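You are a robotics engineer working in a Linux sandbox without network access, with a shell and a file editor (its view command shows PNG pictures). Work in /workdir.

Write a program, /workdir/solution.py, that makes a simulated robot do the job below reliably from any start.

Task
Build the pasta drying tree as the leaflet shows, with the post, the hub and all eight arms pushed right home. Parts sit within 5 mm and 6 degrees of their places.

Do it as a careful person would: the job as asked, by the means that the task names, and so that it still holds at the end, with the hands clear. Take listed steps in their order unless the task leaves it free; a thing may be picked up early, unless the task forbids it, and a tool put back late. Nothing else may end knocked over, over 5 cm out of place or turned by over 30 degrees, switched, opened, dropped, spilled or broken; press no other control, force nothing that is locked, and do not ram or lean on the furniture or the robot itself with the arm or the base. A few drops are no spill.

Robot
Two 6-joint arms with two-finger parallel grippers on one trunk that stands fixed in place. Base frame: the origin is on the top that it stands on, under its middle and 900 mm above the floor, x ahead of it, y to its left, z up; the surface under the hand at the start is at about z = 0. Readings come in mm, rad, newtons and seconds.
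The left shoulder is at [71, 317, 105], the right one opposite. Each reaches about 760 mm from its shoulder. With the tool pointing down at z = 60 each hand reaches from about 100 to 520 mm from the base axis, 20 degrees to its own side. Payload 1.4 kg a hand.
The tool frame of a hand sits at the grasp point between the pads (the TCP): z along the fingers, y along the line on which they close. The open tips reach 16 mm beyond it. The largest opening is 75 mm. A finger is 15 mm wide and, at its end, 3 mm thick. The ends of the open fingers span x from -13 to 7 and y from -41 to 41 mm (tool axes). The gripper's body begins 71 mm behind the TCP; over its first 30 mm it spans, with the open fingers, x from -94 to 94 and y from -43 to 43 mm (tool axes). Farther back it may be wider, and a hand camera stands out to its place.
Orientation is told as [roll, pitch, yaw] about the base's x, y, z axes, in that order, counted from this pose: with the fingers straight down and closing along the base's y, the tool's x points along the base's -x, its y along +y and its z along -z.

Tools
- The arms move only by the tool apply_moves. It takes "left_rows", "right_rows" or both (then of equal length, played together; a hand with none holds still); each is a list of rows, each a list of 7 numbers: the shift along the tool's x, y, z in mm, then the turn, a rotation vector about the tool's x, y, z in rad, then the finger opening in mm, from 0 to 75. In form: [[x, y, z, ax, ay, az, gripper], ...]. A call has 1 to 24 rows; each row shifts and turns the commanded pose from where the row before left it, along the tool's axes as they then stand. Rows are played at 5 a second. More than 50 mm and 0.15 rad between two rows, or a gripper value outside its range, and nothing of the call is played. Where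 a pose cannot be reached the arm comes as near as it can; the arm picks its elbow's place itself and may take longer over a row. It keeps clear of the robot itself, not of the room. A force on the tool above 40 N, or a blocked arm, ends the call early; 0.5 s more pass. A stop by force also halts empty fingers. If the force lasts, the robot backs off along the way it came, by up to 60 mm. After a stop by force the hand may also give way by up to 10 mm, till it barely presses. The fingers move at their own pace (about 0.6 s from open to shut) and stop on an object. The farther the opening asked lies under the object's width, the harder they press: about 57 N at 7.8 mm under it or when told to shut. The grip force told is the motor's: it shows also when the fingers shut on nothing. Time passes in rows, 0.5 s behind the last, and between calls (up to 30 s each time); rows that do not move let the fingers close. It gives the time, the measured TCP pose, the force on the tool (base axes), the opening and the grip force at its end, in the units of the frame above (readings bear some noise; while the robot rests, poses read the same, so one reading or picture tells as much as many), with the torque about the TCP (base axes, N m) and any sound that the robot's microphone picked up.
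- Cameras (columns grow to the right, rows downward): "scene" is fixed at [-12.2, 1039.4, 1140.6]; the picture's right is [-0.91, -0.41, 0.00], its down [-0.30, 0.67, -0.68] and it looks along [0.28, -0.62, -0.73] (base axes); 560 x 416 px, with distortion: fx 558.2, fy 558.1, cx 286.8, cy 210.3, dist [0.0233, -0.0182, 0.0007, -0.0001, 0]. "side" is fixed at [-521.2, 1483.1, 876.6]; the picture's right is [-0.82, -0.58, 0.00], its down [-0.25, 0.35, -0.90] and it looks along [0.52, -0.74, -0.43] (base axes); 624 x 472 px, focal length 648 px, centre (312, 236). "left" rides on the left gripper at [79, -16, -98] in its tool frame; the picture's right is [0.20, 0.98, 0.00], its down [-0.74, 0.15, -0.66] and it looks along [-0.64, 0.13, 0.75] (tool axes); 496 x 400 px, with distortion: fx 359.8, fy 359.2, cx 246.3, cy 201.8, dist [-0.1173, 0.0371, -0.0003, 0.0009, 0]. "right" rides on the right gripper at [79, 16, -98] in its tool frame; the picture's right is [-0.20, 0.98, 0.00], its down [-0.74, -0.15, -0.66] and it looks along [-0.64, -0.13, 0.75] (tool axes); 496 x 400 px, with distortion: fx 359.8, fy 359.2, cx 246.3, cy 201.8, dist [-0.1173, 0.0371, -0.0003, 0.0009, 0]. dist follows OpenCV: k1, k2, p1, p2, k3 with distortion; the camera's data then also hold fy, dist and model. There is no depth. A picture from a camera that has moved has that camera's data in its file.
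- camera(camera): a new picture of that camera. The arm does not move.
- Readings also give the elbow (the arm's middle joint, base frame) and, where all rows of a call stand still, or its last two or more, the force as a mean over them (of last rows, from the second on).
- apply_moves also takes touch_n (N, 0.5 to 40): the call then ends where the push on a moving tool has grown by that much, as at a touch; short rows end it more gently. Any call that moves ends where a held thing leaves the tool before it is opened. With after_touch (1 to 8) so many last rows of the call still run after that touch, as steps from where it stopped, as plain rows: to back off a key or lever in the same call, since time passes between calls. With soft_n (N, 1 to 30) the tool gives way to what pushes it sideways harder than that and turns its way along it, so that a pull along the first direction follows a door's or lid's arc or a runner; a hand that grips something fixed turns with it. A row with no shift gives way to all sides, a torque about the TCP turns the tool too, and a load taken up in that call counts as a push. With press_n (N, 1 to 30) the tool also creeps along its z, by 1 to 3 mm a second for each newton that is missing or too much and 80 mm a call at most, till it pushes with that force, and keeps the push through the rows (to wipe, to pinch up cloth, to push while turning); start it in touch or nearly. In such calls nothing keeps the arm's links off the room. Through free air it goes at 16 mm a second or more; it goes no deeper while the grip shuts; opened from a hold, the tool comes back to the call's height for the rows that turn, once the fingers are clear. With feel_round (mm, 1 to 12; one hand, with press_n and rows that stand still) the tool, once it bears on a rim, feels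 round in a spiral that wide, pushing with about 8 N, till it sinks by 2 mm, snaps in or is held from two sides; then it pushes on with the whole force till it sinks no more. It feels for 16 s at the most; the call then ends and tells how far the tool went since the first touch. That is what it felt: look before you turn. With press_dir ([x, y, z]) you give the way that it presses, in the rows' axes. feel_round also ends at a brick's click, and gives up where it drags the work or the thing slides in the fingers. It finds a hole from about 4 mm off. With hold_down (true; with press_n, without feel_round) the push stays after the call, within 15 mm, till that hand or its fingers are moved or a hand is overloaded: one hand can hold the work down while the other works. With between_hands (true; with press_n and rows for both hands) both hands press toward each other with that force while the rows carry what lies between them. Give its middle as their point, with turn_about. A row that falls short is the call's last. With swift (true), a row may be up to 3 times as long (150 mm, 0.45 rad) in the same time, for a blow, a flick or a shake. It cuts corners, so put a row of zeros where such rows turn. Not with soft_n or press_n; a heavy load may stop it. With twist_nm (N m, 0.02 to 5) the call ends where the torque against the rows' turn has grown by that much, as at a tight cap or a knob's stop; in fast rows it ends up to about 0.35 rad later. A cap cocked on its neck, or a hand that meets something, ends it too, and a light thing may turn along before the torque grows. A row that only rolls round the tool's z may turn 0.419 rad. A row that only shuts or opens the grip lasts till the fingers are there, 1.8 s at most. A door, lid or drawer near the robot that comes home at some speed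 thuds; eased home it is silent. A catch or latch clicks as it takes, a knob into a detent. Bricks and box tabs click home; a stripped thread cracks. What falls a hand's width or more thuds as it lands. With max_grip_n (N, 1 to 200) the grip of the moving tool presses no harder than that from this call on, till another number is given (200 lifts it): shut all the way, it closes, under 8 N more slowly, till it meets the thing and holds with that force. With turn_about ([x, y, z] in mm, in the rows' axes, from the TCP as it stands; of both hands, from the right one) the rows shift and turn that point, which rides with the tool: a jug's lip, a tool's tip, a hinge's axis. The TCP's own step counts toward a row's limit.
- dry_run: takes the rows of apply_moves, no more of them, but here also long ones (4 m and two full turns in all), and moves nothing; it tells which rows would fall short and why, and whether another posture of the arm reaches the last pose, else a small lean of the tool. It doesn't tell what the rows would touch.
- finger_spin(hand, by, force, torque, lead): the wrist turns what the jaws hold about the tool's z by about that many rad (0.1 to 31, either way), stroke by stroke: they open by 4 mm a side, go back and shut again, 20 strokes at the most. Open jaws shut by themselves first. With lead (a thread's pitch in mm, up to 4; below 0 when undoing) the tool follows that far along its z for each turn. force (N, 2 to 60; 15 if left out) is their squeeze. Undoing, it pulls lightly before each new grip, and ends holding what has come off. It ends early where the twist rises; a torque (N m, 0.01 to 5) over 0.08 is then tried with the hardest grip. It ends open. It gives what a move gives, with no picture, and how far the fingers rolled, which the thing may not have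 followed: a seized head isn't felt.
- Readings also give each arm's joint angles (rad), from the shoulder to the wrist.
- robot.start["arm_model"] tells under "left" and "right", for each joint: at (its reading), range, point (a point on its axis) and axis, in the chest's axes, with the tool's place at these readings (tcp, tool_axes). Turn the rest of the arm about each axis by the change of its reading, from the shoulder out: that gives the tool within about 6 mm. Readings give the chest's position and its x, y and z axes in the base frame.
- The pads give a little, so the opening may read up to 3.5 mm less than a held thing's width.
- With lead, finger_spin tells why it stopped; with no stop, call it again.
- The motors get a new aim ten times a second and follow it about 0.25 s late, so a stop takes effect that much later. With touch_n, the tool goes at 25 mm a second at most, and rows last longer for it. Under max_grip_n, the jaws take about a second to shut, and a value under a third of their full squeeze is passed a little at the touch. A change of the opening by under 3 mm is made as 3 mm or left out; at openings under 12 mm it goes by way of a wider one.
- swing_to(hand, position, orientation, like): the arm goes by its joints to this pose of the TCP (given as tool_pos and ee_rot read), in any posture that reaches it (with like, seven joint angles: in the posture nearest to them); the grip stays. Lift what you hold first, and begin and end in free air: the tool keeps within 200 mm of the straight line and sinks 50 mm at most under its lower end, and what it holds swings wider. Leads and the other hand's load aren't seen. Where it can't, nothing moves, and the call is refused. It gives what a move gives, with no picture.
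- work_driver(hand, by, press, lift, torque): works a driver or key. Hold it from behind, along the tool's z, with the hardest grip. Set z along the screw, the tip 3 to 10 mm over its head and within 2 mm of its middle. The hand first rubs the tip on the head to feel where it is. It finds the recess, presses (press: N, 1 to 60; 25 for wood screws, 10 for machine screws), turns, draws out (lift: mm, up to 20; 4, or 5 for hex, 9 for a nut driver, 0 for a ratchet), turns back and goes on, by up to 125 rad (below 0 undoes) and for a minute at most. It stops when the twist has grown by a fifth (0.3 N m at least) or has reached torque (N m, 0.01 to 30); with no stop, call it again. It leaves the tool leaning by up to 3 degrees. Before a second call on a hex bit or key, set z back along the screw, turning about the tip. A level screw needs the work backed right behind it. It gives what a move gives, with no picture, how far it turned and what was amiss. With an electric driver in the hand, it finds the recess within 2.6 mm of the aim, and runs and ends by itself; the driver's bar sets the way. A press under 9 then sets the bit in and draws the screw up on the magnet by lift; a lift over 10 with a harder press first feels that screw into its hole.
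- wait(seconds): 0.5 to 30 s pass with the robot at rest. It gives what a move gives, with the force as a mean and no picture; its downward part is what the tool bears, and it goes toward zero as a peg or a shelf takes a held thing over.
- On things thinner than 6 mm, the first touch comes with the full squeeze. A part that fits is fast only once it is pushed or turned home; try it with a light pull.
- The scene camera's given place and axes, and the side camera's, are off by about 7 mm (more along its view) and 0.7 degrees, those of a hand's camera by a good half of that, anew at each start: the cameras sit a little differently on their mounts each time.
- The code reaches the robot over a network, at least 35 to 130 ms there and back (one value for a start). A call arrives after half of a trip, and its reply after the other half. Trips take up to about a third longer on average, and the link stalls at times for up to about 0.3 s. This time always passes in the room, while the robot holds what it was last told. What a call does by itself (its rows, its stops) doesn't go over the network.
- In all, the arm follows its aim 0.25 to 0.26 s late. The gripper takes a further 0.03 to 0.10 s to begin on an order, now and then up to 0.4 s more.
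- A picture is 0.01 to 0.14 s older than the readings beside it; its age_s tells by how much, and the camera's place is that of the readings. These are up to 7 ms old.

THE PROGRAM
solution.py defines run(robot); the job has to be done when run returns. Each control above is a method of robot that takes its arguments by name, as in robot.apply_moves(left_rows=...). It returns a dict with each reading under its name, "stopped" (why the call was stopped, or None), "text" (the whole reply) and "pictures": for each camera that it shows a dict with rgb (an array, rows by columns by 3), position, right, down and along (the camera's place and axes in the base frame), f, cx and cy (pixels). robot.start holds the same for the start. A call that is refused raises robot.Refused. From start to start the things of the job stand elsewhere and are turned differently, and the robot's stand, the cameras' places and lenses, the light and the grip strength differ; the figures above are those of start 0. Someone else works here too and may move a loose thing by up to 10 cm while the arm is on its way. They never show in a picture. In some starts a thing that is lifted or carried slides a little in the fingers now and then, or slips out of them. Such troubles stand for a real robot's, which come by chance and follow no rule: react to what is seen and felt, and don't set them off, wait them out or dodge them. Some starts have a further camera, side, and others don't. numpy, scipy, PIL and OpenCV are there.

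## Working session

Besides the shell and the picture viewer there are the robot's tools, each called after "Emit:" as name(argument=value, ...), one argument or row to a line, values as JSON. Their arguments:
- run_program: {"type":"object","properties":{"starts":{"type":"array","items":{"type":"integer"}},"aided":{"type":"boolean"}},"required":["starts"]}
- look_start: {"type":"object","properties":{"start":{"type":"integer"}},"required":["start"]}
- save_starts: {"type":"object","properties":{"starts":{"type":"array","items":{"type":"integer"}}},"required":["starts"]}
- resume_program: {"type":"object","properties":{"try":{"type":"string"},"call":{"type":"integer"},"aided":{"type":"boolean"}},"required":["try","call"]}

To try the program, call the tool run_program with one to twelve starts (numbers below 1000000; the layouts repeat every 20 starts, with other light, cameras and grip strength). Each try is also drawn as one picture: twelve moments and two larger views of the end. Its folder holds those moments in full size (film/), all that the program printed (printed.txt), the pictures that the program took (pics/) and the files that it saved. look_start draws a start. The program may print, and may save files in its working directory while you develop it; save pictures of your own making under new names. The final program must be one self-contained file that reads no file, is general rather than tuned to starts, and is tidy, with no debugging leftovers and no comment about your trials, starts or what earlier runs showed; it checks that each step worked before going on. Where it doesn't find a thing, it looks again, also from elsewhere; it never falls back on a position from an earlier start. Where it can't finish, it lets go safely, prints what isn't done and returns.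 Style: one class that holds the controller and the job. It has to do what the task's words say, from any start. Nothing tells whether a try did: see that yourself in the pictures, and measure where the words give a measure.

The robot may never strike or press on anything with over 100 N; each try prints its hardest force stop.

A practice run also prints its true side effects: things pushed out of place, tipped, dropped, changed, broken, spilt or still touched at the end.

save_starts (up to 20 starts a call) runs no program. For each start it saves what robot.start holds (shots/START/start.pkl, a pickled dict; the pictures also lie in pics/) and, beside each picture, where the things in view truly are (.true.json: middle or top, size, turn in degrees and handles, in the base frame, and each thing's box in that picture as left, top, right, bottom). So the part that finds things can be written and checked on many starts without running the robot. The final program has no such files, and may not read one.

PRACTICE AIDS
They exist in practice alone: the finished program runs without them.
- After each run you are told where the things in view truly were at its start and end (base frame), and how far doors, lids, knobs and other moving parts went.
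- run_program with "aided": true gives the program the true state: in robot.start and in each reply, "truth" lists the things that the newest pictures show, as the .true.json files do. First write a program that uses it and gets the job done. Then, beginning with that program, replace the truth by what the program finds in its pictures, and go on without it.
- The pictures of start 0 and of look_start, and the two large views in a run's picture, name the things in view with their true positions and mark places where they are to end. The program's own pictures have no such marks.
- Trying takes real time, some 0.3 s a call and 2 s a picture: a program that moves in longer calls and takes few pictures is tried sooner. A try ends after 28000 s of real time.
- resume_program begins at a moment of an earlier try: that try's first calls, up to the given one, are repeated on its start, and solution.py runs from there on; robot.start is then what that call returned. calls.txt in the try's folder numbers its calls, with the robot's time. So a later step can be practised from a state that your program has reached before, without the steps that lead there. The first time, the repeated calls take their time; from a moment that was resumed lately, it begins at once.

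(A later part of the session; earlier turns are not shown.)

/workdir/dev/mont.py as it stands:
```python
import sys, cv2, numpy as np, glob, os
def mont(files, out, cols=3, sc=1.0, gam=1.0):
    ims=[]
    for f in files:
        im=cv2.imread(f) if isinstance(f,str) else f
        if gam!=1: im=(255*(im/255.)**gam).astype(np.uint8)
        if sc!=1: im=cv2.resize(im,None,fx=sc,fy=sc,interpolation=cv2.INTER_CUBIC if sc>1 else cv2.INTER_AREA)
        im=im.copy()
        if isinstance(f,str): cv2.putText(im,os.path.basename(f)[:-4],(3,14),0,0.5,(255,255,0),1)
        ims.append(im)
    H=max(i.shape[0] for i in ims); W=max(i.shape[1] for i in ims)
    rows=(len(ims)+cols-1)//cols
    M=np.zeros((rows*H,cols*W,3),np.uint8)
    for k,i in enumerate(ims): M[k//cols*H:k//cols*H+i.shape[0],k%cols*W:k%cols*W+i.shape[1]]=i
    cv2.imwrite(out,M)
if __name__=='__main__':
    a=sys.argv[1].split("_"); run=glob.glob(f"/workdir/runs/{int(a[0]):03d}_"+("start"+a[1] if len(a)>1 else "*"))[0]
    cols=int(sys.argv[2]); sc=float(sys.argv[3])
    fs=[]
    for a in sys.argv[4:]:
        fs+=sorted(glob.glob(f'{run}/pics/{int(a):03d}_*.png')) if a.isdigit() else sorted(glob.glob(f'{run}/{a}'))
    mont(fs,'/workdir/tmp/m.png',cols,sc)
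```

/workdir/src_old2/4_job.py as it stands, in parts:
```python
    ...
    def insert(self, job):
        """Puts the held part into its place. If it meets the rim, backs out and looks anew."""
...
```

Emit:
run_program(
  starts=[224,225,226,227,228,229,230,231,232,233,234,235],
)

```text
start 224: the program ran to its end; ended at 1648 s after 1009 calls; force stops 0; side effects: none; picture: runs/048_start224/film.png
truly, at the start (base frame, mm): drying tree post middle [360.0, 70.0, 20.0], turned -90.0 degrees; drying tree hub middle [468.0, 355.0, 38.0], turned 105.0 degrees; drying arm middle [420.0, 444.0, 24.0], turned -90.0 degrees; drying arm middle [420.0, 488.0, 24.0], turned -90.0 degrees; drying arm middle [420.0, 532.0, 24.0], turned -90.0 degrees; drying arm middle [420.0, 576.0, 24.0], turned -90.0 degrees; drying arm middle [420.0, -6.0, 24.0], turned -90.0 degrees; drying arm middle [420.0, -50.0, 24.0], turned -90.0 degrees; drying arm middle [420.0, -94.0, 24.0], turned -90.0 degrees; drying arm middle [420.0, -138.0, 24.0], turned -90.0 degrees; pasta dough piece middle [320.0, -360.0, 8.0], turned 100.0 degrees; bean cup middle [289.0, 799.0, 35.0], turned 120.0 degrees; salad spinner lid middle [658.0, -220.0, 143.0], turned to -0.0 degrees (shut 0.0, open 100.0); spinner basket middle [660.0, -220.0, 57.0], turned to 0.0 degrees (shut 0.0, open 360.0); salad spinner middle [669.0, -220.0, 70.0], turned -90.0 degrees; salad spinner crank middle [707.0, -220.0, 184.0], turned to 0.0 degrees (shut 0.0, open 360.0)
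truly, at the end (base frame, mm): drying tree post middle [383.0, 192.0, 144.0], turned -99.0 degrees; drying tree hub middle [384.0, 192.0, 284.0], turned 171.0 degrees; drying arm middle [466.0, 253.0, 277.0], turned -57.0 degrees; drying arm middle [322.0, 274.0, 277.0], turned -150.0 degrees; drying arm middle [282.0, 208.0, 277.0], turned -92.0 degrees; drying arm middle [401.0, 293.0, 277.0], turned 14.0 degrees; drying arm middle [368.0, 90.0, 277.0], turned -6.0 degrees; drying arm middle [485.0, 174.0, 277.0], turned -127.0 degrees; drying arm middle [300.0, 131.0, 277.0], turned -61.0 degrees; drying arm middle [444.0, 108.0, 277.0], turned 39.0 degrees; pasta dough piece middle [320.0, -360.0, 8.0], turned 100.0 degrees; bean cup middle [289.0, 799.0, 35.0], turned 120.0 degrees; green pastry board middle [365.0, 220.0, 12.0], turned -90.0 degrees; drying tree foot middle [383.0, 192.0, 21.0], turned -99.0 degrees
truly, parts that move: salad spinner lid turns from 0 (shut) to 100 (open) degrees: -0 at the start, -0 to -0 on the way, -0 at the end; spinner basket turns from 0 (shut) to 360 (open) degrees: 0 at the start, 0 to 0 on the way, 0 at the end; salad spinner crank turns from 0 (shut) to 360 (open) degrees: 0 at the start, 0 to 0 on the way, 0 at the end
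Setback: the move was stopped: stopped in row 6 (left hand): the held thing left the tool; the commanded pose is now the measured one.

start 225: the program ran to its end; ended at 1722 s after 1025 calls; force stops 0; side effects: none; picture: runs/048_start225/film.png
truly, at the start (base frame, mm): drying tree post middle [360.0, 70.0, 20.0], turned -90.0 degrees; drying tree hub middle [473.0, 323.0, 38.0], turned 41.0 degrees; drying arm middle [420.0, 444.0, 24.0], turned -90.0 degrees; drying arm middle [420.0, 488.0, 24.0], turned -90.0 degrees; drying arm middle [420.0, 532.0, 24.0], turned -90.0 degrees; drying arm middle [420.0, 576.0, 24.0], turned -90.0 degrees; drying arm middle [420.0, -6.0, 24.0], turned -90.0 degrees; drying arm middle [420.0, -50.0, 24.0], turned -90.0 degrees; drying arm middle [420.0, -94.0, 24.0], turned -90.0 degrees; drying arm middle [420.0, -138.0, 24.0], turned -90.0 degrees; pasta dough piece middle [320.0, -360.0, 8.0], turned 100.0 degrees; bean cup middle [289.0, 799.0, 35.0], turned 120.0 degrees; salad spinner lid middle [658.0, -220.0, 143.0], turned to -0.0 degrees (shut 0.0, open 100.0); spinner basket middle [660.0, -220.0, 57.0], turned to 0.0 degrees (shut 0.0, open 360.0); salad spinner middle [669.0, -220.0, 70.0], turned -90.0 degrees; salad spinner crank middle [707.0, -220.0, 184.0], turned to 0.0 degrees (shut 0.0, open 360.0)
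truly, at the end (base frame, mm): drying tree post middle [384.0, 193.0, 144.0], turned -98.0 degrees; drying tree hub middle [384.0, 193.0, 284.0], turned 82.0 degrees; drying arm middle [466.0, 255.0, 277.0], turned -56.0 degrees; drying arm middle [321.0, 274.0, 277.0], turned -150.0 degrees; drying arm middle [399.0, 295.0, 277.0], turned 15.0 degrees; drying arm middle [282.0, 208.0, 277.0], turned -91.0 degrees; drying arm middle [369.0, 91.0, 277.0], turned -4.0 degrees; drying arm middle [486.0, 179.0, 277.0], turned 106.0 degrees; drying arm middle [302.0, 130.0, 277.0], turned -60.0 degrees; drying arm middle [445.0, 110.0, 277.0], turned 40.0 degrees; pasta dough piece middle [320.0, -360.0, 8.0], turned 100.0 degrees; bean cup middle [289.0, 799.0, 35.0], turned 120.0 degrees; green pastry board middle [365.0, 220.0, 12.0], turned -90.0 degrees
truly, parts that move: salad spinner lid turns from 0 (shut) to 100 (open) degrees: -0 at the start, -0 to -0 on the way, -0 at the end; spinner basket turns from 0 (shut) to 360 (open) degrees: 0 at the start, 0 to 0 on the way, 0 at the end; salad spinner crank turns from 0 (shut) to 360 (open) degrees: 0 at the start, 0 to 0 on the way, 0 at the end; mill hopper turns from 0 (shut) to 90 (open) degrees: 0 at the start, 0 to 0 on the way, 0 at the end

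start 226: the program ran to its end; ended at 1555 s after 901 calls; force stops 0; side effects: none; picture: runs/048_start226/film.png
truly, at the start (base frame, mm): drying tree post middle [360.0, 20.0, 20.0], turned -90.0 degrees; drying tree hub middle [440.0, 315.0, 38.0], turned -90.0 degrees; drying arm middle [420.0, 394.0, 24.0], turned -90.0 degrees; drying arm middle [420.0, 438.0, 24.0], turned -90.0 degrees; drying arm middle [420.0, 482.0, 24.0], turned -90.0 degrees; drying arm middle [420.0, 526.0, 24.0], turned -90.0 degrees; drying arm middle [420.0, -56.0, 24.0], turned -90.0 degrees; drying arm middle [420.0, -100.0, 24.0], turned -90.0 degrees; drying arm middle [420.0, -144.0, 24.0], turned -90.0 degrees; drying arm middle [420.0, -188.0, 24.0], turned -90.0 degrees; green pastry board middle [365.0, 170.0, 12.0], turned -90.0 degrees; drying tree foot middle [325.0, 170.0, 21.0], turned -90.0 degrees; pasta dough piece middle [320.0, -410.0, 8.0], turned 100.0 degrees; drying tree leaflet middle [640.0, 250.0, 133.0], turned -90.0 degrees; salad spinner lid middle [658.0, -270.0, 143.0], turned to -0.0 degrees (shut 0.0, open 100.0); spinner basket middle [660.0, -270.0, 57.0], turned to 0.0 degrees (shut 0.0, open 360.0)
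truly, at the end (base frame, mm): drying tree post middle [371.0, 151.0, 144.0], turned -9.0 degrees; drying tree hub middle [371.0, 151.0, 284.0], turned -99.0 degrees; drying arm middle [454.0, 212.0, 277.0], turned -56.0 degrees; drying arm middle [388.0, 252.0, 277.0], turned 14.0 degrees; drying arm middle [310.0, 234.0, 277.0], turned -151.0 degrees; drying arm middle [269.0, 167.0, 277.0], turned -95.0 degrees; drying arm middle [355.0, 49.0, 277.0], turned -5.0 degrees; drying arm middle [473.0, 135.0, 277.0], turned 105.0 degrees; drying arm middle [288.0, 90.0, 277.0], turned -61.0 degrees; drying arm middle [432.0, 67.0, 277.0], turned 40.0 degrees; pasta dough piece middle [320.0, -410.0, 8.0], turned 100.0 degrees; bean cup middle [289.0, 749.0, 35.0], turned 120.0 degrees
truly, parts that move: salad spinner lid turns from 0 (shut) to 100 (open) degrees: -0 at the start, -0 to -0 on the way, -0 at the end; spinner basket turns from 0 (shut) to 360 (open) degrees: 0 at the start, 0 to 0 on the way, 0 at the end; salad spinner crank turns from 0 (shut) to 360 (open) degrees: 0 at the start, 0 to 0 on the way, 0 at the end

start 227: the program ran to its end; ended at 1630 s after 992 calls; force stops 0; side effects: none; picture: runs/048_start227/film.png
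truly, at the start (base frame, mm): drying tree post middle [360.0, 70.0, 20.0], turned -90.0 degrees; drying tree hub middle [474.0, 349.0, 38.0], turned -21.0 degrees; drying arm middle [420.0, 444.0, 24.0], turned -90.0 degrees; drying arm middle [420.0, 488.0, 24.0], turned -90.0 degrees; drying arm middle [420.0, 532.0, 24.0], turned -90.0 degrees; drying arm middle [420.0, 576.0, 24.0], turned -90.0 degrees; drying arm middle [420.0, -6.0, 24.0], turned -90.0 degrees; drying arm middle [420.0, -50.0, 24.0], turned -90.0 degrees; drying arm middle [420.0, -94.0, 24.0], turned -90.0 degrees; drying arm middle [420.0, -138.0, 24.0], turned -90.0 degrees; pasta dough piece middle [320.0, -360.0, 8.0], turned 100.0 degrees; salad spinner lid middle [658.0, -220.0, 143.0], turned to -0.0 degrees (shut 0.0, open 100.0); spinner basket middle [660.0, -220.0, 57.0], turned to 0.0 degrees (shut 0.0, open 360.0); salad spinner middle [669.0, -220.0, 70.0], turned -90.0 degrees; bean cup middle [289.0, 799.0, 35.0], turned 120.0 degrees; salad spinner crank middle [707.0, -220.0, 184.0], turned to 0.0 degrees (shut 0.0, open 360.0)
truly, at the end (base frame, mm): drying tree post middle [375.0, 191.0, 144.0], turned -100.0 degrees; drying tree hub middle [375.0, 191.0, 284.0], turned -10.0 degrees; drying arm middle [459.0, 252.0, 277.0], turned -57.0 degrees; drying arm middle [274.0, 208.0, 277.0], turned -96.0 degrees; drying arm middle [314.0, 275.0, 278.0], turned -150.0 degrees; drying arm middle [393.0, 293.0, 277.0], turned 14.0 degrees; drying arm middle [359.0, 89.0, 277.0], turned -6.0 degrees; drying arm middle [477.0, 174.0, 277.0], turned -123.0 degrees; drying arm middle [292.0, 131.0, 277.0], turned -61.0 degrees; drying arm middle [435.0, 107.0, 277.0],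 turned 39.0 degrees; pasta dough piece middle [320.0, -360.0, 8.0], turned 100.0 degrees; bean cup middle [289.0, 799.0, 35.0], turned 120.0 degrees; green pastry board middle [365.0, 220.0, 12.0], turned -90.0 degrees
truly, parts that move: salad spinner lid turns from 0 (shut) to 100 (open) degrees: -0 at the start, -0 to -0 on the way, -0 at the end; spinner basket turns from 0 (shut) to 360 (open) degrees: 0 at the start, 0 to 0 on the way, 0 at the end; salad spinner crank turns from 0 (shut) to 360 (open) degrees: 0 at the start, 0 to 0 on the way, 0 at the end

start 228: the program ran to its end; ended at 1883 s after 1077 calls; force stops 0; side effects: none; picture: runs/048_start228/film.png
truly, at the start (base frame, mm): drying tree post middle [310.0, 120.0, 20.0], turned -90.0 degrees; drying tree hub middle [404.0, 416.0, 38.0], turned 28.0 degrees; drying arm middle [370.0, 494.0, 24.0], turned -90.0 degrees; drying arm middle [370.0, 538.0, 24.0], turned -90.0 degrees; drying arm middle [370.0, 582.0, 24.0], turned -90.0 degrees; drying arm middle [370.0, 626.0, 24.0], turned -90.0 degrees; drying arm middle [370.0, 44.0, 24.0], turned -90.0 degrees; drying arm middle [370.0, 0.0, 24.0], turned -90.0 degrees; drying arm middle [370.0, -44.0, 24.0], turned -90.0 degrees; drying arm middle [370.0, -88.0, 24.0], turned -90.0 degrees; pasta dough piece middle [270.0, -310.0, 8.0], turned 100.0 degrees; salad spinner lid middle [608.0, -170.0, 143.0], turned to -0.0 degrees (shut 0.0, open 100.0); spinner basket middle [610.0, -170.0, 57.0], turned to 0.0 degrees (shut 0.0, open 360.0); salad spinner middle [619.0, -170.0, 70.0], turned -90.0 degrees; salad spinner crank middle [657.0, -170.0, 184.0], turned to 0.0 degrees (shut 0.0, open 360.0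); bean cup middle [239.0, 849.0, 35.0], turned 120.0 degrees
truly, at the end (base frame, mm): drying tree post middle [377.0, 192.0, 144.0], turned 170.0 degrees; drying tree hub middle [378.0, 192.0, 284.0], turned -10.0 degrees; drying arm middle [396.0, 294.0, 277.0], turned 14.0 degrees; drying arm middle [276.0, 211.0, 277.0], turned -98.0 degrees; drying arm middle [463.0, 250.0, 277.0], turned -59.0 degrees; drying arm middle [318.0, 277.0, 277.0], turned -152.0 degrees; drying arm middle [479.0, 171.0, 277.0], turned -78.0 degrees; drying arm middle [360.0, 90.0, 277.0], turned -7.0 degrees; drying arm middle [294.0, 132.0, 277.0], turned -62.0 degrees; drying arm middle [437.0, 108.0, 277.0], turned 39.0 degrees; pasta dough piece middle [270.0, -310.0, 8.0], turned 100.0 degrees; bean cup middle [239.0, 849.0, 35.0], turned 120.0 degrees; green pastry board middle [315.0, 270.0, 12.0], turned -90.0 degrees
truly, parts that move: salad spinner lid turns from 0 (shut) to 100 (open) degrees: -0 at the start, -0 to -0 on the way, -0 at the end; spinner basket turns from 0 (shut) to 360 (open) degrees: 0 at the start, 0 to 0 on the way, 0 at the end; salad spinner crank turns from 0 (shut) to 360 (open) degrees: 0 at the start, 0 to 0 on the way, 0 at the end

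start 229: the program ran to its end; ended at 1904 s after 1086 calls; force stops 0; side effects: none; picture: runs/048_start229/film.png
truly, at the start (base frame, mm): drying tree post middle [310.0, 120.0, 20.0], turned -90.0 degrees; drying tree hub middle [390.0, 415.0, 38.0], turned -90.0 degrees; drying arm middle [370.0, 494.0, 24.0], turned -90.0 degrees; drying arm middle [370.0, 538.0, 24.0], turned -90.0 degrees; drying arm middle [370.0, 582.0, 24.0], turned -90.0 degrees; drying arm middle [370.0, 626.0, 24.0], turned -90.0 degrees; drying arm middle [370.0, 44.0, 24.0], turned -90.0 degrees; drying arm middle [370.0, 0.0, 24.0], turned -90.0 degrees; drying arm middle [370.0, -44.0, 24.0], turned -90.0 degrees; drying arm middle [370.0, -88.0, 24.0], turned -90.0 degrees; pasta dough piece middle [270.0, -310.0, 8.0], turned 100.0 degrees; salad spinner lid middle [608.0, -170.0, 143.0], turned to -0.0 degrees (shut 0.0, open 100.0); spinner basket middle [610.0, -170.0, 57.0], turned to 0.0 degrees (shut 0.0, open 360.0); salad spinner middle [619.0, -170.0, 70.0], turned -90.0 degrees; salad spinner crank middle [657.0, -170.0, 184.0], turned to 0.0 degrees (shut 0.0, open 360.0); drying tree foot middle [275.0, 270.0, 21.0], turned -90.0 degrees
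truly, at the end (base frame, mm): drying tree post middle [365.0, 199.0, 144.0], turned 171.0 degrees; drying tree hub middle [366.0, 200.0, 284.0], turned -99.0 degrees; drying arm middle [449.0, 260.0, 278.0], turned -57.0 degrees; drying arm middle [468.0, 185.0, 277.0], turned -106.0 degrees; drying arm middle [382.0, 301.0, 277.0], turned 15.0 degrees; drying arm middle [281.0, 139.0, 277.0], turned -51.0 degrees; drying arm middle [264.0, 215.0, 277.0], turned -98.0 degrees; drying arm middle [348.0, 98.0, 277.0], turned -6.0 degrees; drying arm middle [304.0, 282.0, 277.0], turned -151.0 degrees; drying arm middle [426.0, 116.0, 277.0], turned 39.0 degrees; pasta dough piece middle [270.0, -310.0, 8.0], turned 100.0 degrees; green pastry board middle [315.0, 270.0, 12.0], turned -90.0 degrees; bean cup middle [239.0, 849.0, 35.0], turned 120.0 degrees; drying tree foot middle [365.0, 199.0, 21.0], turned -99.0 degrees
truly, parts that move: salad spinner lid turns from 0 (shut) to 100 (open) degrees: -0 at the start, -0 to -0 on the way, -0 at the end; spinner basket turns from 0 (shut) to 360 (open) degrees: 0 at the start, 0 to 0 on the way, 0 at the end; salad spinner crank turns from 0 (shut) to 360 (open) degrees: 0 at the start, 0 to 0 on the way, 0 at the end

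start 230: the program ran to its end; ended at 1534 s after 916 calls; force stops 0; side effects: none; picture: runs/048_start230/film.png
truly, at the start (base frame, mm): drying tree post middle [360.0, 20.0, 20.0], turned -90.0 degrees; drying tree hub middle [464.0, 318.0, 38.0], turned -102.0 degrees; drying arm middle [420.0, 394.0, 24.0], turned -90.0 degrees; drying arm middle [420.0, 438.0, 24.0], turned -90.0 degrees; drying arm middle [420.0, 482.0, 24.0], turned -90.0 degrees; drying arm middle [420.0, 526.0, 24.0], turned -90.0 degrees; drying arm middle [420.0, -56.0, 24.0], turned -90.0 degrees; drying arm middle [420.0, -100.0, 24.0], turned -90.0 degrees; drying arm middle [420.0, -144.0, 24.0], turned -90.0 degrees; drying arm middle [420.0, -188.0, 24.0], turned -90.0 degrees; green pastry board middle [365.0, 170.0, 12.0], turned -90.0 degrees; drying tree foot middle [325.0, 170.0, 21.0], turned -90.0 degrees; pasta dough piece middle [320.0, -410.0, 8.0], turned 100.0 degrees; drying tree leaflet middle [640.0, 250.0, 133.0], turned -90.0 degrees; salad spinner lid middle [658.0, -270.0, 143.0], turned to -0.0 degrees (shut 0.0, open 100.0); spinner basket middle [660.0, -270.0, 57.0], turned to 0.0 degrees (shut 0.0, open 360.0)
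truly, at the end (base frame, mm): drying tree post middle [362.0, 160.0, 144.0], turned -8.0 degrees; drying tree hub middle [362.0, 160.0, 284.0], turned -98.0 degrees; drying arm middle [260.0, 174.0, 277.0], turned -91.0 degrees; drying arm middle [299.0, 241.0, 277.0], turned -150.0 degrees; drying arm middle [377.0, 262.0, 277.0], turned 15.0 degrees; drying arm middle [445.0, 222.0, 278.0], turned -56.0 degrees; drying arm middle [348.0, 58.0, 277.0], turned -4.0 degrees; drying arm middle [464.0, 145.0, 277.0], turned 106.0 degrees; drying arm middle [424.0, 78.0, 277.0], turned 41.0 degrees; drying arm middle [279.0, 98.0, 277.0], turned -61.0 degrees; pasta dough piece middle [320.0, -410.0, 8.0], turned 100.0 degrees; bean cup middle [289.0, 749.0, 35.0], turned 120.0 degrees
truly, parts that move: salad spinner lid turns from 0 (shut) to 100 (open) degrees: -0 at the start, -0 to -0 on the way, -0 at the end; spinner basket turns from 0 (shut) to 360 (open) degrees: 0 at the start, 0 to 0 on the way, 0 at the end; salad spinner crank turns from 0 (shut) to 360 (open) degrees: 0 at the start, 0 to 0 on the way, 0 at the end; middle bench drawer slides from 0 (shut) to 330 (open) mm: 0 at the start, 0 to 0 on the way, 0 at the end

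start 231: the program ran to its end; ended at 1777 s after 1055 calls; force stops 0; side effects: none; picture: runs/048_start231/film.png
truly, at the start (base frame, mm): drying tree post middle [360.0, 70.0, 20.0], turned -90.0 degrees; drying tree hub middle [428.0, 371.0, 38.0], turned -80.0 degrees; drying arm middle [420.0, 444.0, 24.0], turned -90.0 degrees; drying arm middle [420.0, 488.0, 24.0], turned -90.0 degrees; drying arm middle [420.0, 532.0, 24.0], turned -90.0 degrees; drying arm middle [420.0, 576.0, 24.0], turned -90.0 degrees; drying arm middle [420.0, -6.0, 24.0], turned -90.0 degrees; drying arm middle [420.0, -50.0, 24.0], turned -90.0 degrees; drying arm middle [420.0, -94.0, 24.0], turned -90.0 degrees; drying arm middle [420.0, -138.0, 24.0], turned -90.0 degrees; pasta dough piece middle [320.0, -360.0, 8.0], turned 100.0 degrees; salad spinner lid middle [658.0, -220.0, 143.0], turned to -0.0 degrees (shut 0.0, open 100.0); spinner basket middle [660.0, -220.0, 57.0], turned to 0.0 degrees (shut 0.0, open 360.0); salad spinner middle [669.0, -220.0, 70.0], turned -90.0 degrees; bean cup middle [289.0, 799.0, 35.0], turned 120.0 degrees; salad spinner crank middle [707.0, -220.0, 184.0], turned to 0.0 degrees (shut 0.0, open 360.0)
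truly, at the end (base frame, mm): drying tree post middle [366.0, 196.0, 144.0], turned 171.0 degrees; drying tree hub middle [366.0, 196.0, 284.0], turned -99.0 degrees; drying arm middle [305.0, 279.0, 277.0], turned -151.0 degrees; drying arm middle [381.0, 299.0, 277.0], turned 15.0 degrees; drying arm middle [264.0, 212.0, 277.0], turned -91.0 degrees; drying arm middle [450.0, 257.0, 278.0], turned -57.0 degrees; drying arm middle [350.0, 95.0, 277.0], turned -5.0 degrees; drying arm middle [468.0, 179.0, 277.0], turned -123.0 degrees; drying arm middle [283.0, 135.0, 277.0], turned -61.0 degrees; drying arm middle [427.0, 113.0, 277.0], turned 40.0 degrees; pasta dough piece middle [320.0, -360.0, 8.0], turned 100.0 degrees; bean cup middle [289.0, 799.0, 35.0], turned 120.0 degrees
truly, parts that move: salad spinner lid turns from 0 (shut) to 100 (open) degrees: -0 at the start, -0 to -0 on the way, -0 at the end; spinner basket turns from 0 (shut) to 360 (open) degrees: 0 at the start, 0 to 0 on the way, 0 at the end; salad spinner crank turns from 0 (shut) to 360 (open) degrees: 0 at the start, 0 to 0 on the way, 0 at the end; mill hopper turns from 0 (shut) to 90 (open) degrees: 0 at the start, 0 to 0 on the way, 0 at the end

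start 232: the program ran to its end; ended at 1956 s after 1055 calls; force stops 0; side effects: none; picture: runs/048_start232/film.png
truly, at the start (base frame, mm): drying tree post middle [310.0, 120.0, 20.0], turned -90.0 degrees; drying tree hub middle [390.0, 415.0, 38.0], turned -90.0 degrees; drying arm middle [370.0, 494.0, 24.0], turned -90.0 degrees; drying arm middle [370.0, 538.0, 24.0], turned -90.0 degrees; drying arm middle [370.0, 582.0, 24.0], turned -90.0 degrees; drying arm middle [370.0, 626.0, 24.0], turned -90.0 degrees; drying arm middle [370.0, 44.0, 24.0], turned -90.0 degrees; drying arm middle [370.0, 0.0, 24.0], turned -90.0 degrees; drying arm middle [370.0, -44.0, 24.0], turned -90.0 degrees; drying arm middle [370.0, -88.0, 24.0], turned -90.0 degrees; pasta dough piece middle [270.0, -310.0, 8.0], turned 100.0 degrees; salad spinner lid middle [608.0, -170.0, 143.0], turned to -0.0 degrees (shut 0.0, open 100.0); bean cup middle [239.0, 849.0, 35.0], turned 120.0 degrees; spinner basket middle [610.0, -170.0, 57.0], turned to 0.0 degrees (shut 0.0, open 360.0); salad spinner middle [619.0, -170.0, 70.0], turned -90.0 degrees; salad spinner crank middle [657.0, -170.0, 184.0], turned to 0.0 degrees (shut 0.0, open 360.0)
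truly, at the end (base frame, mm): drying tree post middle [365.0, 186.0, 144.0], turned 170.0 degrees; drying tree hub middle [365.0, 186.0, 284.0], turned 170.0 degrees; drying arm middle [305.0, 270.0, 277.0], turned -152.0 degrees; drying arm middle [280.0, 127.0, 277.0], turned -52.0 degrees; drying arm middle [263.0, 203.0, 277.0], turned -99.0 degrees; drying arm middle [450.0, 245.0, 278.0], turned -58.0 degrees; drying arm middle [383.0, 288.0, 277.0], turned -13.0 degrees; drying arm middle [347.0, 84.0, 277.0], turned -6.0 degrees; drying arm middle [466.0, 167.0, 277.0], turned -77.0 degrees; drying arm middle [425.0, 102.0, 277.0], turned 39.0 degrees; pasta dough piece middle [270.0, -310.0, 8.0], turned 100.0 degrees; green pastry board middle [315.0, 270.0, 12.0], turned -90.0 degrees; bean cup middle [239.0, 849.0, 35.0], turned 120.0 degrees; drying tree foot middle [365.0, 186.0, 21.0], turned -100.0 degrees
truly, parts that move: salad spinner lid turns from 0 (shut) to 100 (open) degrees: -0 at the start, -0 to -0 on the way, -0 at the end; spinner basket turns from 0 (shut) to 360 (open) degrees: 0 at the start, 0 to 0 on the way, 0 at the end; salad spinner crank turns from 0 (shut) to 360 (open) degrees: 0 at the start, 0 to 0 on the way, 0 at the end

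start 233: the program ran to its end; ended at 1698 s after 976 calls; force stops 0; side effects: none; picture: runs/048_start233/film.png
truly, at the start (base frame, mm): drying tree post middle [360.0, 70.0, 20.0], turned -90.0 degrees; drying tree hub middle [463.0, 324.0, 38.0], turned 91.0 degrees; drying arm middle [420.0, 444.0, 24.0], turned -90.0 degrees; drying arm middle [420.0, 488.0, 24.0], turned -90.0 degrees; drying arm middle [420.0, 532.0, 24.0], turned -90.0 degrees; drying arm middle [420.0, 576.0, 24.0], turned -90.0 degrees; drying arm middle [420.0, -6.0, 24.0], turned -90.0 degrees; drying arm middle [420.0, -50.0, 24.0], turned -90.0 degrees; drying arm middle [420.0, -94.0, 24.0], turned -90.0 degrees; drying arm middle [420.0, -138.0, 24.0], turned -90.0 degrees; pasta dough piece middle [320.0, -360.0, 8.0], turned 100.0 degrees; salad spinner lid middle [658.0, -220.0, 143.0], turned to -0.0 degrees (shut 0.0, open 100.0); spinner basket middle [660.0, -220.0, 57.0], turned to 0.0 degrees (shut 0.0, open 360.0); salad spinner middle [669.0, -220.0, 70.0], turned -90.0 degrees; bean cup middle [289.0, 799.0, 35.0], turned 120.0 degrees; salad spinner crank middle [707.0, -220.0, 184.0], turned to 0.0 degrees (shut 0.0, open 360.0)
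truly, at the end (base frame, mm): drying tree post middle [365.0, 198.0, 144.0], turned 171.0 degrees; drying tree hub middle [365.0, 197.0, 284.0], turned 81.0 degrees; drying arm middle [381.0, 299.0, 277.0], turned -13.0 degrees; drying arm middle [303.0, 280.0, 277.0], turned -150.0 degrees; drying arm middle [448.0, 259.0, 277.0], turned -56.0 degrees; drying arm middle [263.0, 213.0, 277.0], turned -98.0 degrees; drying arm middle [349.0, 96.0, 277.0], turned -6.0 degrees; drying arm middle [467.0, 181.0, 277.0], turned -123.0 degrees; drying arm middle [425.0, 114.0, 277.0], turned 39.0 degrees; drying arm middle [282.0, 136.0, 277.0], turned -61.0 degrees; pasta dough piece middle [320.0, -360.0, 8.0], turned 100.0 degrees; bean cup middle [289.0, 799.0, 35.0], turned 120.0 degrees; green pastry board middle [365.0, 220.0, 12.0], turned -90.0 degrees
truly, parts that move: salad spinner lid turns from 0 (shut) to 100 (open) degrees: -0 at the start, -0 to -0 on the way, -0 at the end; spinner basket turns from 0 (shut) to 360 (open) degrees: 0 at the start, 0 to 0 on the way, 0 at the end; salad spinner crank turns from 0 (shut) to 360 (open) degrees: 0 at the start, 0 to 0 on the way, 0 at the end

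start 234: the program ran to its end; ended at 1792 s after 1031 calls; force stops 0; side effects: none; picture: runs/048_start234/film.png
truly, at the start (base frame, mm): drying tree post middle [360.0, 120.0, 20.0], turned -90.0 degrees; drying tree hub middle [468.0, 430.0, 38.0], turned -171.0 degrees; drying arm middle [420.0, 494.0, 24.0], turned -90.0 degrees; drying arm middle [420.0, 538.0, 24.0], turned -90.0 degrees; drying arm middle [420.0, 582.0, 24.0], turned -90.0 degrees; drying arm middle [420.0, 626.0, 24.0], turned -90.0 degrees; drying arm middle [420.0, 44.0, 24.0], turned -90.0 degrees; drying arm middle [420.0, 0.0, 24.0], turned -90.0 degrees; drying arm middle [420.0, -44.0, 24.0], turned -90.0 degrees; drying arm middle [420.0, -88.0, 24.0], turned -90.0 degrees; pasta dough piece middle [320.0, -310.0, 8.0], turned 100.0 degrees; salad spinner lid middle [658.0, -170.0, 143.0], turned to -0.0 degrees (shut 0.0, open 100.0); spinner basket middle [660.0, -170.0, 57.0], turned to 0.0 degrees (shut 0.0, open 360.0); salad spinner middle [669.0, -170.0, 70.0], turned -90.0 degrees; salad spinner crank middle [707.0, -170.0, 184.0], turned to 0.0 degrees (shut 0.0, open 360.0); drying tree foot middle [325.0, 270.0, 21.0], turned -90.0 degrees
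truly, at the end (base frame, mm): drying tree post middle [370.0, 207.0, 144.0], turned 173.0 degrees; drying tree hub middle [369.0, 207.0, 284.0], turned 173.0 degrees; drying arm middle [450.0, 271.0, 277.0], turned -55.0 degrees; drying arm middle [287.0, 144.0, 277.0], turned -50.0 degrees; drying arm middle [383.0, 309.0, 277.0], turned 16.0 degrees; drying arm middle [306.0, 288.0, 278.0], turned -149.0 degrees; drying arm middle [267.0, 220.0, 277.0], turned -94.0 degrees; drying arm middle [358.0, 104.0, 277.0], turned -3.0 degrees; drying arm middle [471.0, 193.0, 277.0], turned -121.0 degrees; drying arm middle [433.0, 126.0, 277.0], turned 42.0 degrees; pasta dough piece middle [320.0, -310.0, 8.0], turned 100.0 degrees; bean cup middle [289.0, 849.0, 35.0], turned 120.0 degrees; green pastry board middle [365.0, 270.0, 12.0], turned -90.0 degrees
truly, parts that move: salad spinner lid turns from 0 (shut) to 100 (open) degrees: -0 at the start, -0 to -0 on the way, -0 at the end; spinner basket turns from 0 (shut) to 360 (open) degrees: 0 at the start, 0 to 0 on the way, 0 at the end; salad spinner crank turns from 0 (shut) to 360 (open) degrees: 0 at the start, 0 to 0 on the way, 0 at the end

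start 235: the program ran to its end; ended at 1631 s after 991 calls; force stops 0; side effects: none; picture: runs/048_start235/film.png
truly, at the start (base frame, mm): drying tree post middle [360.0, 70.0, 20.0], turned -90.0 degrees; drying tree hub middle [440.0, 365.0, 38.0], turned -90.0 degrees; drying arm middle [420.0, 444.0, 24.0], turned -90.0 degrees; drying arm middle [420.0, 488.0, 24.0], turned -90.0 degrees; drying arm middle [420.0, 532.0, 24.0], turned -90.0 degrees; drying arm middle [420.0, 576.0, 24.0], turned -90.0 degrees; drying arm middle [420.0, -6.0, 24.0], turned -90.0 degrees; drying arm middle [420.0, -50.0, 24.0], turned -90.0 degrees; drying arm middle [420.0, -94.0, 24.0], turned -90.0 degrees; drying arm middle [420.0, -138.0, 24.0], turned -90.0 degrees; pasta dough piece middle [320.0, -360.0, 8.0], turned 100.0 degrees; salad spinner lid middle [658.0, -220.0, 143.0], turned to -0.0 degrees (shut 0.0, open 100.0); spinner basket middle [660.0, -220.0, 57.0], turned to 0.0 degrees (shut 0.0, open 360.0); salad spinner middle [669.0, -220.0, 70.0], turned -90.0 degrees; bean cup middle [289.0, 799.0, 35.0], turned 120.0 degrees; salad spinner crank middle [707.0, -220.0, 184.0], turned to 0.0 degrees (shut 0.0, open 360.0)
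truly, at the end (base frame, mm): drying tree post middle [373.0, 202.0, 144.0], turned 171.0 degrees; drying tree hub middle [373.0, 203.0, 284.0], turned -99.0 degrees; drying arm middle [389.0, 304.0, 277.0], turned 15.0 degrees; drying arm middle [312.0, 285.0, 277.0], turned -150.0 degrees; drying arm middle [271.0, 217.0, 277.0], turned -91.0 degrees; drying arm middle [456.0, 265.0, 278.0], turned -55.0 degrees; drying arm middle [358.0, 101.0, 277.0], turned -5.0 degrees; drying arm middle [475.0, 187.0, 277.0], turned -125.0 degrees; drying arm middle [291.0, 141.0, 277.0], turned -61.0 degrees; drying arm middle [434.0, 120.0, 277.0], turned 40.0 degrees; pasta dough piece middle [320.0, -360.0, 8.0], turned 100.0 degrees; bean cup middle [289.0, 799.0, 35.0], turned 120.0 degrees
truly, parts that move: salad spinner lid turns from 0 (shut) to 100 (open) degrees: -0 at the start, -0 to -0 on the way, -0 at the end; spinner basket turns from 0 (shut) to 360 (open) degrees: 0 at the start, 0 to 0 on the way, 0 at the end; salad spinner crank turns from 0 (shut) to 360 (open) degrees: 0 at the start, 0 to 0 on the way, 0 at the end
```

```bash
cd /workdir; cat > tmp/m048.py <<'E'
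import numpy as np, meas as M
def meas(n,h,y,R):
    M.meas(n,h,y,R)
    d=np.array(R,float)-h; r=np.hypot(d[:,0],d[:,1]); az=(np.degrees(np.arctan2(d[:,1],d[:,0]))-y+22.5)%45-22.5
    off=np.sqrt((r-102.39)**2+(np.radians(az)*r)**2+(d[:,2]+2.83)**2); print('      exact %.2f  angle %.1f'%(off.max(),np.degrees(off.max()/75)))
meas(224,[384,192,284],171,[[466,253,277],[322,274,277],[282,208,277],[401,293,277],[368,90,277],[485,174,277],[300,131,277],[444,108,277]])
meas(225,[384,193,284],82,[[466,255,277],[321,274,277],[399,295,277],[282,208,277],[369,91,277],[486,179,277],[302,130,277],[445,110,277]])
meas(226,[371,151,284],-99,[[454,212,277],[388,252,277],[310,234,277],[269,167,277],[355,49,277],[473,135,277],[288,90,277],[432,67,277]])
meas(227,[375,191,284],-10,[[459,252,277],[274,208,277],[314,275,278],[393,293,277],[359,89,277],[477,174,277],[292,131,277],[435,107,277]])
meas(228,[378,192,284],-10,[[396,294,277],[276,211,277],[463,250,277],[318,277,277],[479,171,277],[360,90,277],[294,132,277],[437,108,277]])
meas(229,[366,200,284],-99,[[449,260,278],[468,185,277],[382,301,277],[281,139,277],[264,215,277],[348,98,277],[304,282,277],[426,116,277]])
meas(230,[362,160,284],-98,[[260,174,277],[299,241,277],[377,262,277],[445,222,278],[348,58,277],[464,145,277],[424,78,277],[279,98,277]])
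meas(231,[366,196,284],-99,[[305,279,277],[381,299,277],[264,212,277],[450,257,278],[350,95,277],[468,179,277],[283,135,277],[427,113,277]])
meas(232,[365,186,284],170,[[305,270,277],[280,127,277],[263,203,277],[450,245,278],[383,288,277],[347,84,277],[466,167,277],[425,102,277]])
meas(233,[365,197,284],81,[[381,299,277],[303,280,277],[448,259,277],[263,213,277],[349,96,277],[467,181,277],[425,114,277],[282,136,277]])
meas(234,[369,207,284],173,[[450,271,277],[287,144,277],[383,309,277],[306,288,278],[267,220,277],[358,104,277],[471,193,277],[433,126,277]])
meas(235,[373,203,284],-99,[[389,304,277],[312,285,277],[271,217,277],[456,265,278],[358,101,277],[475,187,277],[291,141,277],[434,120,277]])
meas(212,[368,192,284],-97,[[303,272,277],[266,205,277],[287,129,277],[448,257,278],[381,294,277],[356,90,277],[471,182,277],[431,110,277]])
meas(214,[371,204,284],172,[[454,265,277],[310,287,277],[387,306,277],[287,143,277],[269,220,277],[355,102,277],[473,187,277],[432,120,277]])
meas(218,[376,206,284],-8,[[458,268,277],[315,289,277],[392,308,277],[436,122,277],[274,221,277],[361,104,277],[478,191,277],[293,144,277]])
E
cd tmp; python m048.py; cd ..; for s in runs/048_start*; do echo $s $(cat $s/printed.txt); done; grep -n wait runs/048_start224/calls.txt; cmp solution.py dev/final_v4.py && cmp solution.py runs/048_start235/solution.py && echo same
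```

```text
224 r 102.2-103.8 side +1.2 +2.0 +0.2 -1.0 +0.2 -2.0 -0.0 -0.8 | worst middle 4.6
      exact 4.63  angle 3.5
225 r 102.6-103.4 side +0.2 +1.6 -0.7 -0.7 -0.7 +0.3 +1.0 -1.2 | worst middle 4.5
      exact 4.46  angle 3.4
226 r 102.4-103.8 side +0.6 -1.0 +0.6 +0.2 +0.2 +0.2 +0.6 -0.0 | worst middle 4.4
      exact 4.41  angle 3.4
227 r 102.4-103.8 side +1.8 +0.8 +1.8 -0.0 +2.0 +1.0 +1.5 +1.0 | worst middle 4.8
      exact 4.75  angle 3.6
228 r 102.6-104.0 side -0.0 -1.0 -1.2 +0.4 -3.1 -0.0 +1.0 +0.1 | worst middle 5.3
      exact 5.28  angle 4.0
229 r 102.3-104.6 side -0.2 +1.1 -0.0 -0.6 +1.1 -1.8 +2.0 -0.8 | worst middle 4.8
      exact 4.77  angle 3.6
230 r 102.6-103.6 side +0.3 +1.6 -0.7 -0.4 +0.3 -0.7 +0.2 -0.4 | worst middle 4.5
      exact 4.46  angle 3.4
231 r 102.3-104.1 side +0.6 +1.3 +0.2 -0.0 -0.0 -0.8 +0.6 +0.6 | worst middle 4.7
      exact 4.69  angle 3.6
232 r 102.8-103.6 side +1.0 -0.4 +1.0 -0.4 -0.0 -0.0 -1.2 +1.0 | worst middle 4.4
      exact 4.40  angle 3.4
233 r 102.3-103.6 side +0.2 +1.4 +1.4 +0.2 -0.0 +0.2 -0.2 +0.6 | worst middle 4.6
      exact 4.55  angle 3.5
234 r 102.6-103.6 side +0.6 -0.8 -1.5 -0.2 -0.5 +1.6 -1.5 +0.6 | worst middle 4.6
      exact 4.64  angle 3.5
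235 r 102.2-103.6 side -0.0 +1.2 +2.1 +1.4 +1.1 +0.2 +2.0 +0.6 | worst middle 4.7
      exact 4.72  angle 3.6
212 r 102.6-103.5 side +2.0 -0.5 -0.2 +2.0 -0.5 +0.5 +2.6 -0.8 | worst middle 5.0
      exact 5.05  angle 3.9
214 r 103.0-103.8 side -1.2 -1.2 -1.6 -1.8 -1.6 -1.6 -2.6 -1.8 | worst middle 5.0
      exact 5.04  angle 3.8
218 r 102.8-103.6 side +0.2 -1.2 -1.6 -2.6 -0.7 -0.7 -0.7 -0.4 | worst middle 5.0
      exact 5.00  angle 3.8
runs/048_start224 Setback: the move was stopped: stopped in row 6 (left hand): the held thing left the tool; the commanded pose is now the measured one.
runs/048_start225
runs/048_start226
runs/048_start227
runs/048_start228
runs/048_start229
runs/048_start230
runs/048_start231
runs/048_start232
runs/048_start233
runs/048_start234
runs/048_start235
51:51 93.1 s wait
same
```

View /workdir/runs/048_start224/film.png

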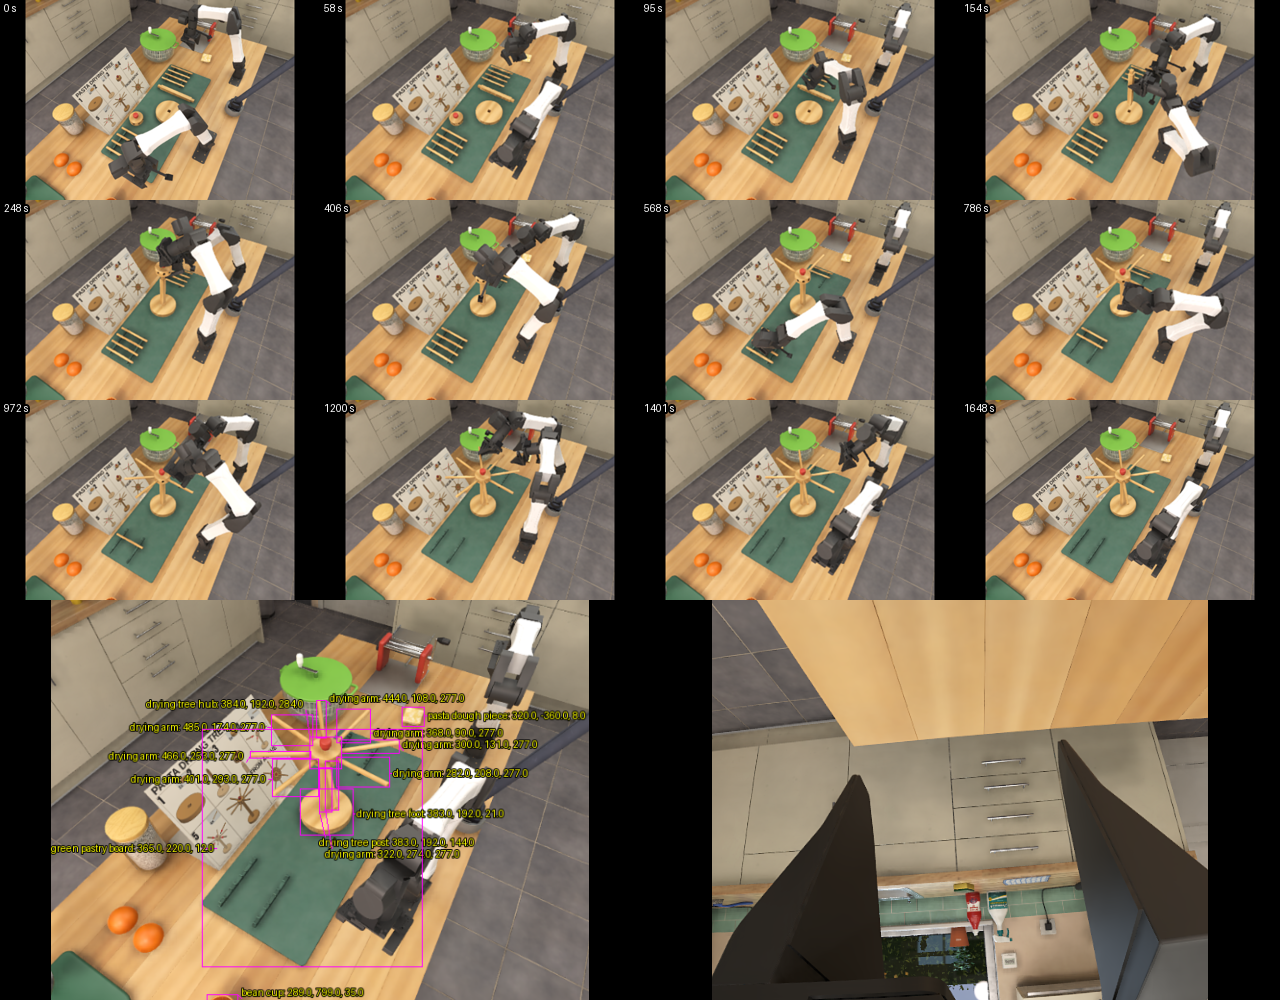

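```bash
cd /workdir; for d in runs/044_* runs/045_* runs/047_*; do echo == $d; grep -A1 "^   aside" $d/out.txt | grep -v '^--' | tail -2 | cut -c1-110; done; python - <<'E'
import sys,glob,os
sys.path.insert(0,'dev')
from mont import mont
fs=sorted([f for f in glob.glob('runs/048_start228/pics/*.png')],key=lambda f:int(os.path.basename(f).split('_')[0]))
mont(fs[-20:],'tmp/m.png',5,0.7)
E
cat dev/off.py
```

```text
== runs/044_start101
   aside [ 0.28 -0.94  0.8   0.03 -1.39 -0.86 -0.52  0.03]
      TRUE +1.6 +0.1 +1.6 +0.0 -1.4 -0.6 -0.4 +0.1 hub [352. 184. 284.] 2.0
== runs/044_start106
   aside [-0.82 -1.34  0.68 -0.07 -0.1   0.37 -1.05 -0.48]
      TRUE -0.3 -1.0 +0.7 -0.2 -0.3 -0.2 -1.3 -1.0 hub [372. 150. 284.] -98.0
== runs/044_start108
   aside [-0.24 -1.73  1.15 -1.2   1.16 -0.14 -0.6   0.12]
      TRUE +0.8 -0.6 +1.8 -0.6 +2.0 +0.8 -0.2 +0.8 hub [379. 196. 284.] -9.0
== runs/044_start111
   aside [ 0.68 -0.05 -0.72 -0.56  0.39  0.   -1.35  0.46]
      TRUE +0.8 +0.0 -1.1 -0.6 -0.2 -0.6 -1.1 +0.0 hub [365. 200. 284.] -99.0
== runs/045_start103
   aside [-0.39 -0.63  1.13 -0.29 -0.74  1.38 -0.9   0.56]
      TRUE -0.3 -0.2 +0.7 -1.0 -0.3 +1.8 -0.3 +1.2 hub [392. 200. 284.] 172.0
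== runs/045_start110
   aside [-1.6   0.06 -0.17  1.3   1.37  0.1   0.09  0.87]
      TRUE -0.8 +0.8 +0.4 +1.7 +1.2 +0.0 +0.4 +0.8 hub [376. 187. 284.] -101.0
== runs/045_start115
   aside [ 1.04 -0.87  1.03 -1.47  0.85  0.94 -0.33 -1.04]
      TRUE +0.7 -1.0 +0.7 -1.0 +1.6 +1.2 -0.3 -1.6 hub [365. 196. 284.] -98.0
== runs/045_start116
   aside [ 1.18 -1.2  -0.07 -1.72 -0.63  1.18 -0.55 -1.25]
      TRUE +1.9 -0.5 +0.9 -1.4 -1.1 +0.8 -0.3 -1.4 hub [381. 186. 284.] 167.0
== runs/045_start117
   aside [-0.03 -1.84  0.12  0.21  1.18 -1.11 -0.74 -0.59]
      TRUE +1.0 -0.6 +1.0 +0.2 +1.8 +0.0 -0.2 +0.8 hub [389. 185. 284.] 81.0
== runs/045_start118
   aside [-1.13 -0.92  0.3  -0.38  0.46  0.69 -0.07 -1.33]
      TRUE -1.3 -1.6 -0.3 -1.0 +0.7 +1.2 +0.7 -1.0 hub [384. 204. 284.] -8.0
== runs/047_start119
   aside [-0.94 -0.82  1.15  0.12 -0.24 -0.51  0.41 -1.13]
      TRUE -1.8 -2.4 +0.0 -1.8 -2.0 -1.8 +0.0 -1.5 hub [383. 183. 284.] -100.0
== runs/047_start120
   aside [ 0.28 -1.1   0.66 -0.74 -0.05  0.76  0.74  0.18]
      TRUE +0.5 -0.6 +0.4 -0.6 +0.4 +1.6 +1.5 +0.2 hub [366. 195. 284.] -97.0
== runs/047_start121
   aside [-0.73 -0.17 -1.45 -0.83  0.95 -0.48 -0.33 -1.51]
      TRUE -0.3 +0.4 -0.3 -0.2 +0.7 -1.0 -0.3 -1.0 hub [354. 142. 284.] -8.0
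== runs/047_start122
   aside [-1.23 -1.13  0.35 -0.77  0.17 -0.66  0.61  0.56]
      TRUE -0.6 +0.0 +1.3 +0.8 +2.3 +0.8 +2.3 +1.7 hub [381. 188. 284.] -101.0
import sys; sys.path.insert(0,'/workdir/dev')
from dbg import *
import glob
def readlog(d):
    f=open(d+'/log.pkl','rb'); L=[]
    try:
        while True: L.append(pickle.load(f))
    except EOFError: pass
    return L[0] if isinstance(L[0],list) else L
def pic(b,n):
    """the shot of call n"""
    name,p=list(b.full[n][2]['pictures'].items())[0]
    k=sum(1 for x in b.full[1:n] if x[0]=='camera')
    fs=sorted((f for f in glob.glob(b.dir+'/pics/*.png') if int(os.path.basename(f).split('_')[0])>0),key=lambda f:int(os.path.basename(f).split('_')[0]))
    assert name in fs[k]
    return b.shot(getattr(b,name),{**p,'rgb':cv2.imread(fs[k])[:,:,::-1]})
def load(run,tag):
    d=glob.glob('/workdir/runs/%03d_*'%run)[0] if isinstance(run,int) else '/workdir/runs/%03d_start%s'%(int(run.split('_')[0]),run.split('_')[1])
    os.chdir('/workdir/tmp')
    log=readlog(d)
    class R: start=log[0][2]; Refused=Exception
    f=sorted(glob.glob(d+'/st/%04d*.pkl'%tag if isinstance(tag,int) else d+'/st/*%s*.pkl'%tag))[-1]
    b=Dev(R,f); b.full=log; b.dir=d; return b

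def track(b,a,n0,n1,tip=np.zeros(3),frame=np.eye(3)):
    """commanded and read motion of a tool point over calls n0..n1 of the log"""
    cmd=b.chain(a,a.sent)[6]; off=0
    P0=carry(b.reading(b.full[n0][2],a.name),[tip])[0]
    for n in range(n0+1,n1+1):
        name,kw,r=b.full[n]
        if a.name+'_rows' not in kw: continue
        for row in kw[a.name+'_rows']: cmd=cmd@twist(row[:6])
        T=b.reading(r,a.name)
        print(n,len(kw[a.name+'_rows']),'cmd',(carry(cmd,[tip])[0]-P0)@frame,'read',(carry(T,[tip])[0]-P0)@frame,'dq',np.degrees(b.solve(a,T)-b.solve(a,cmd)),'F',r[a.name+'_contact_force'])
```

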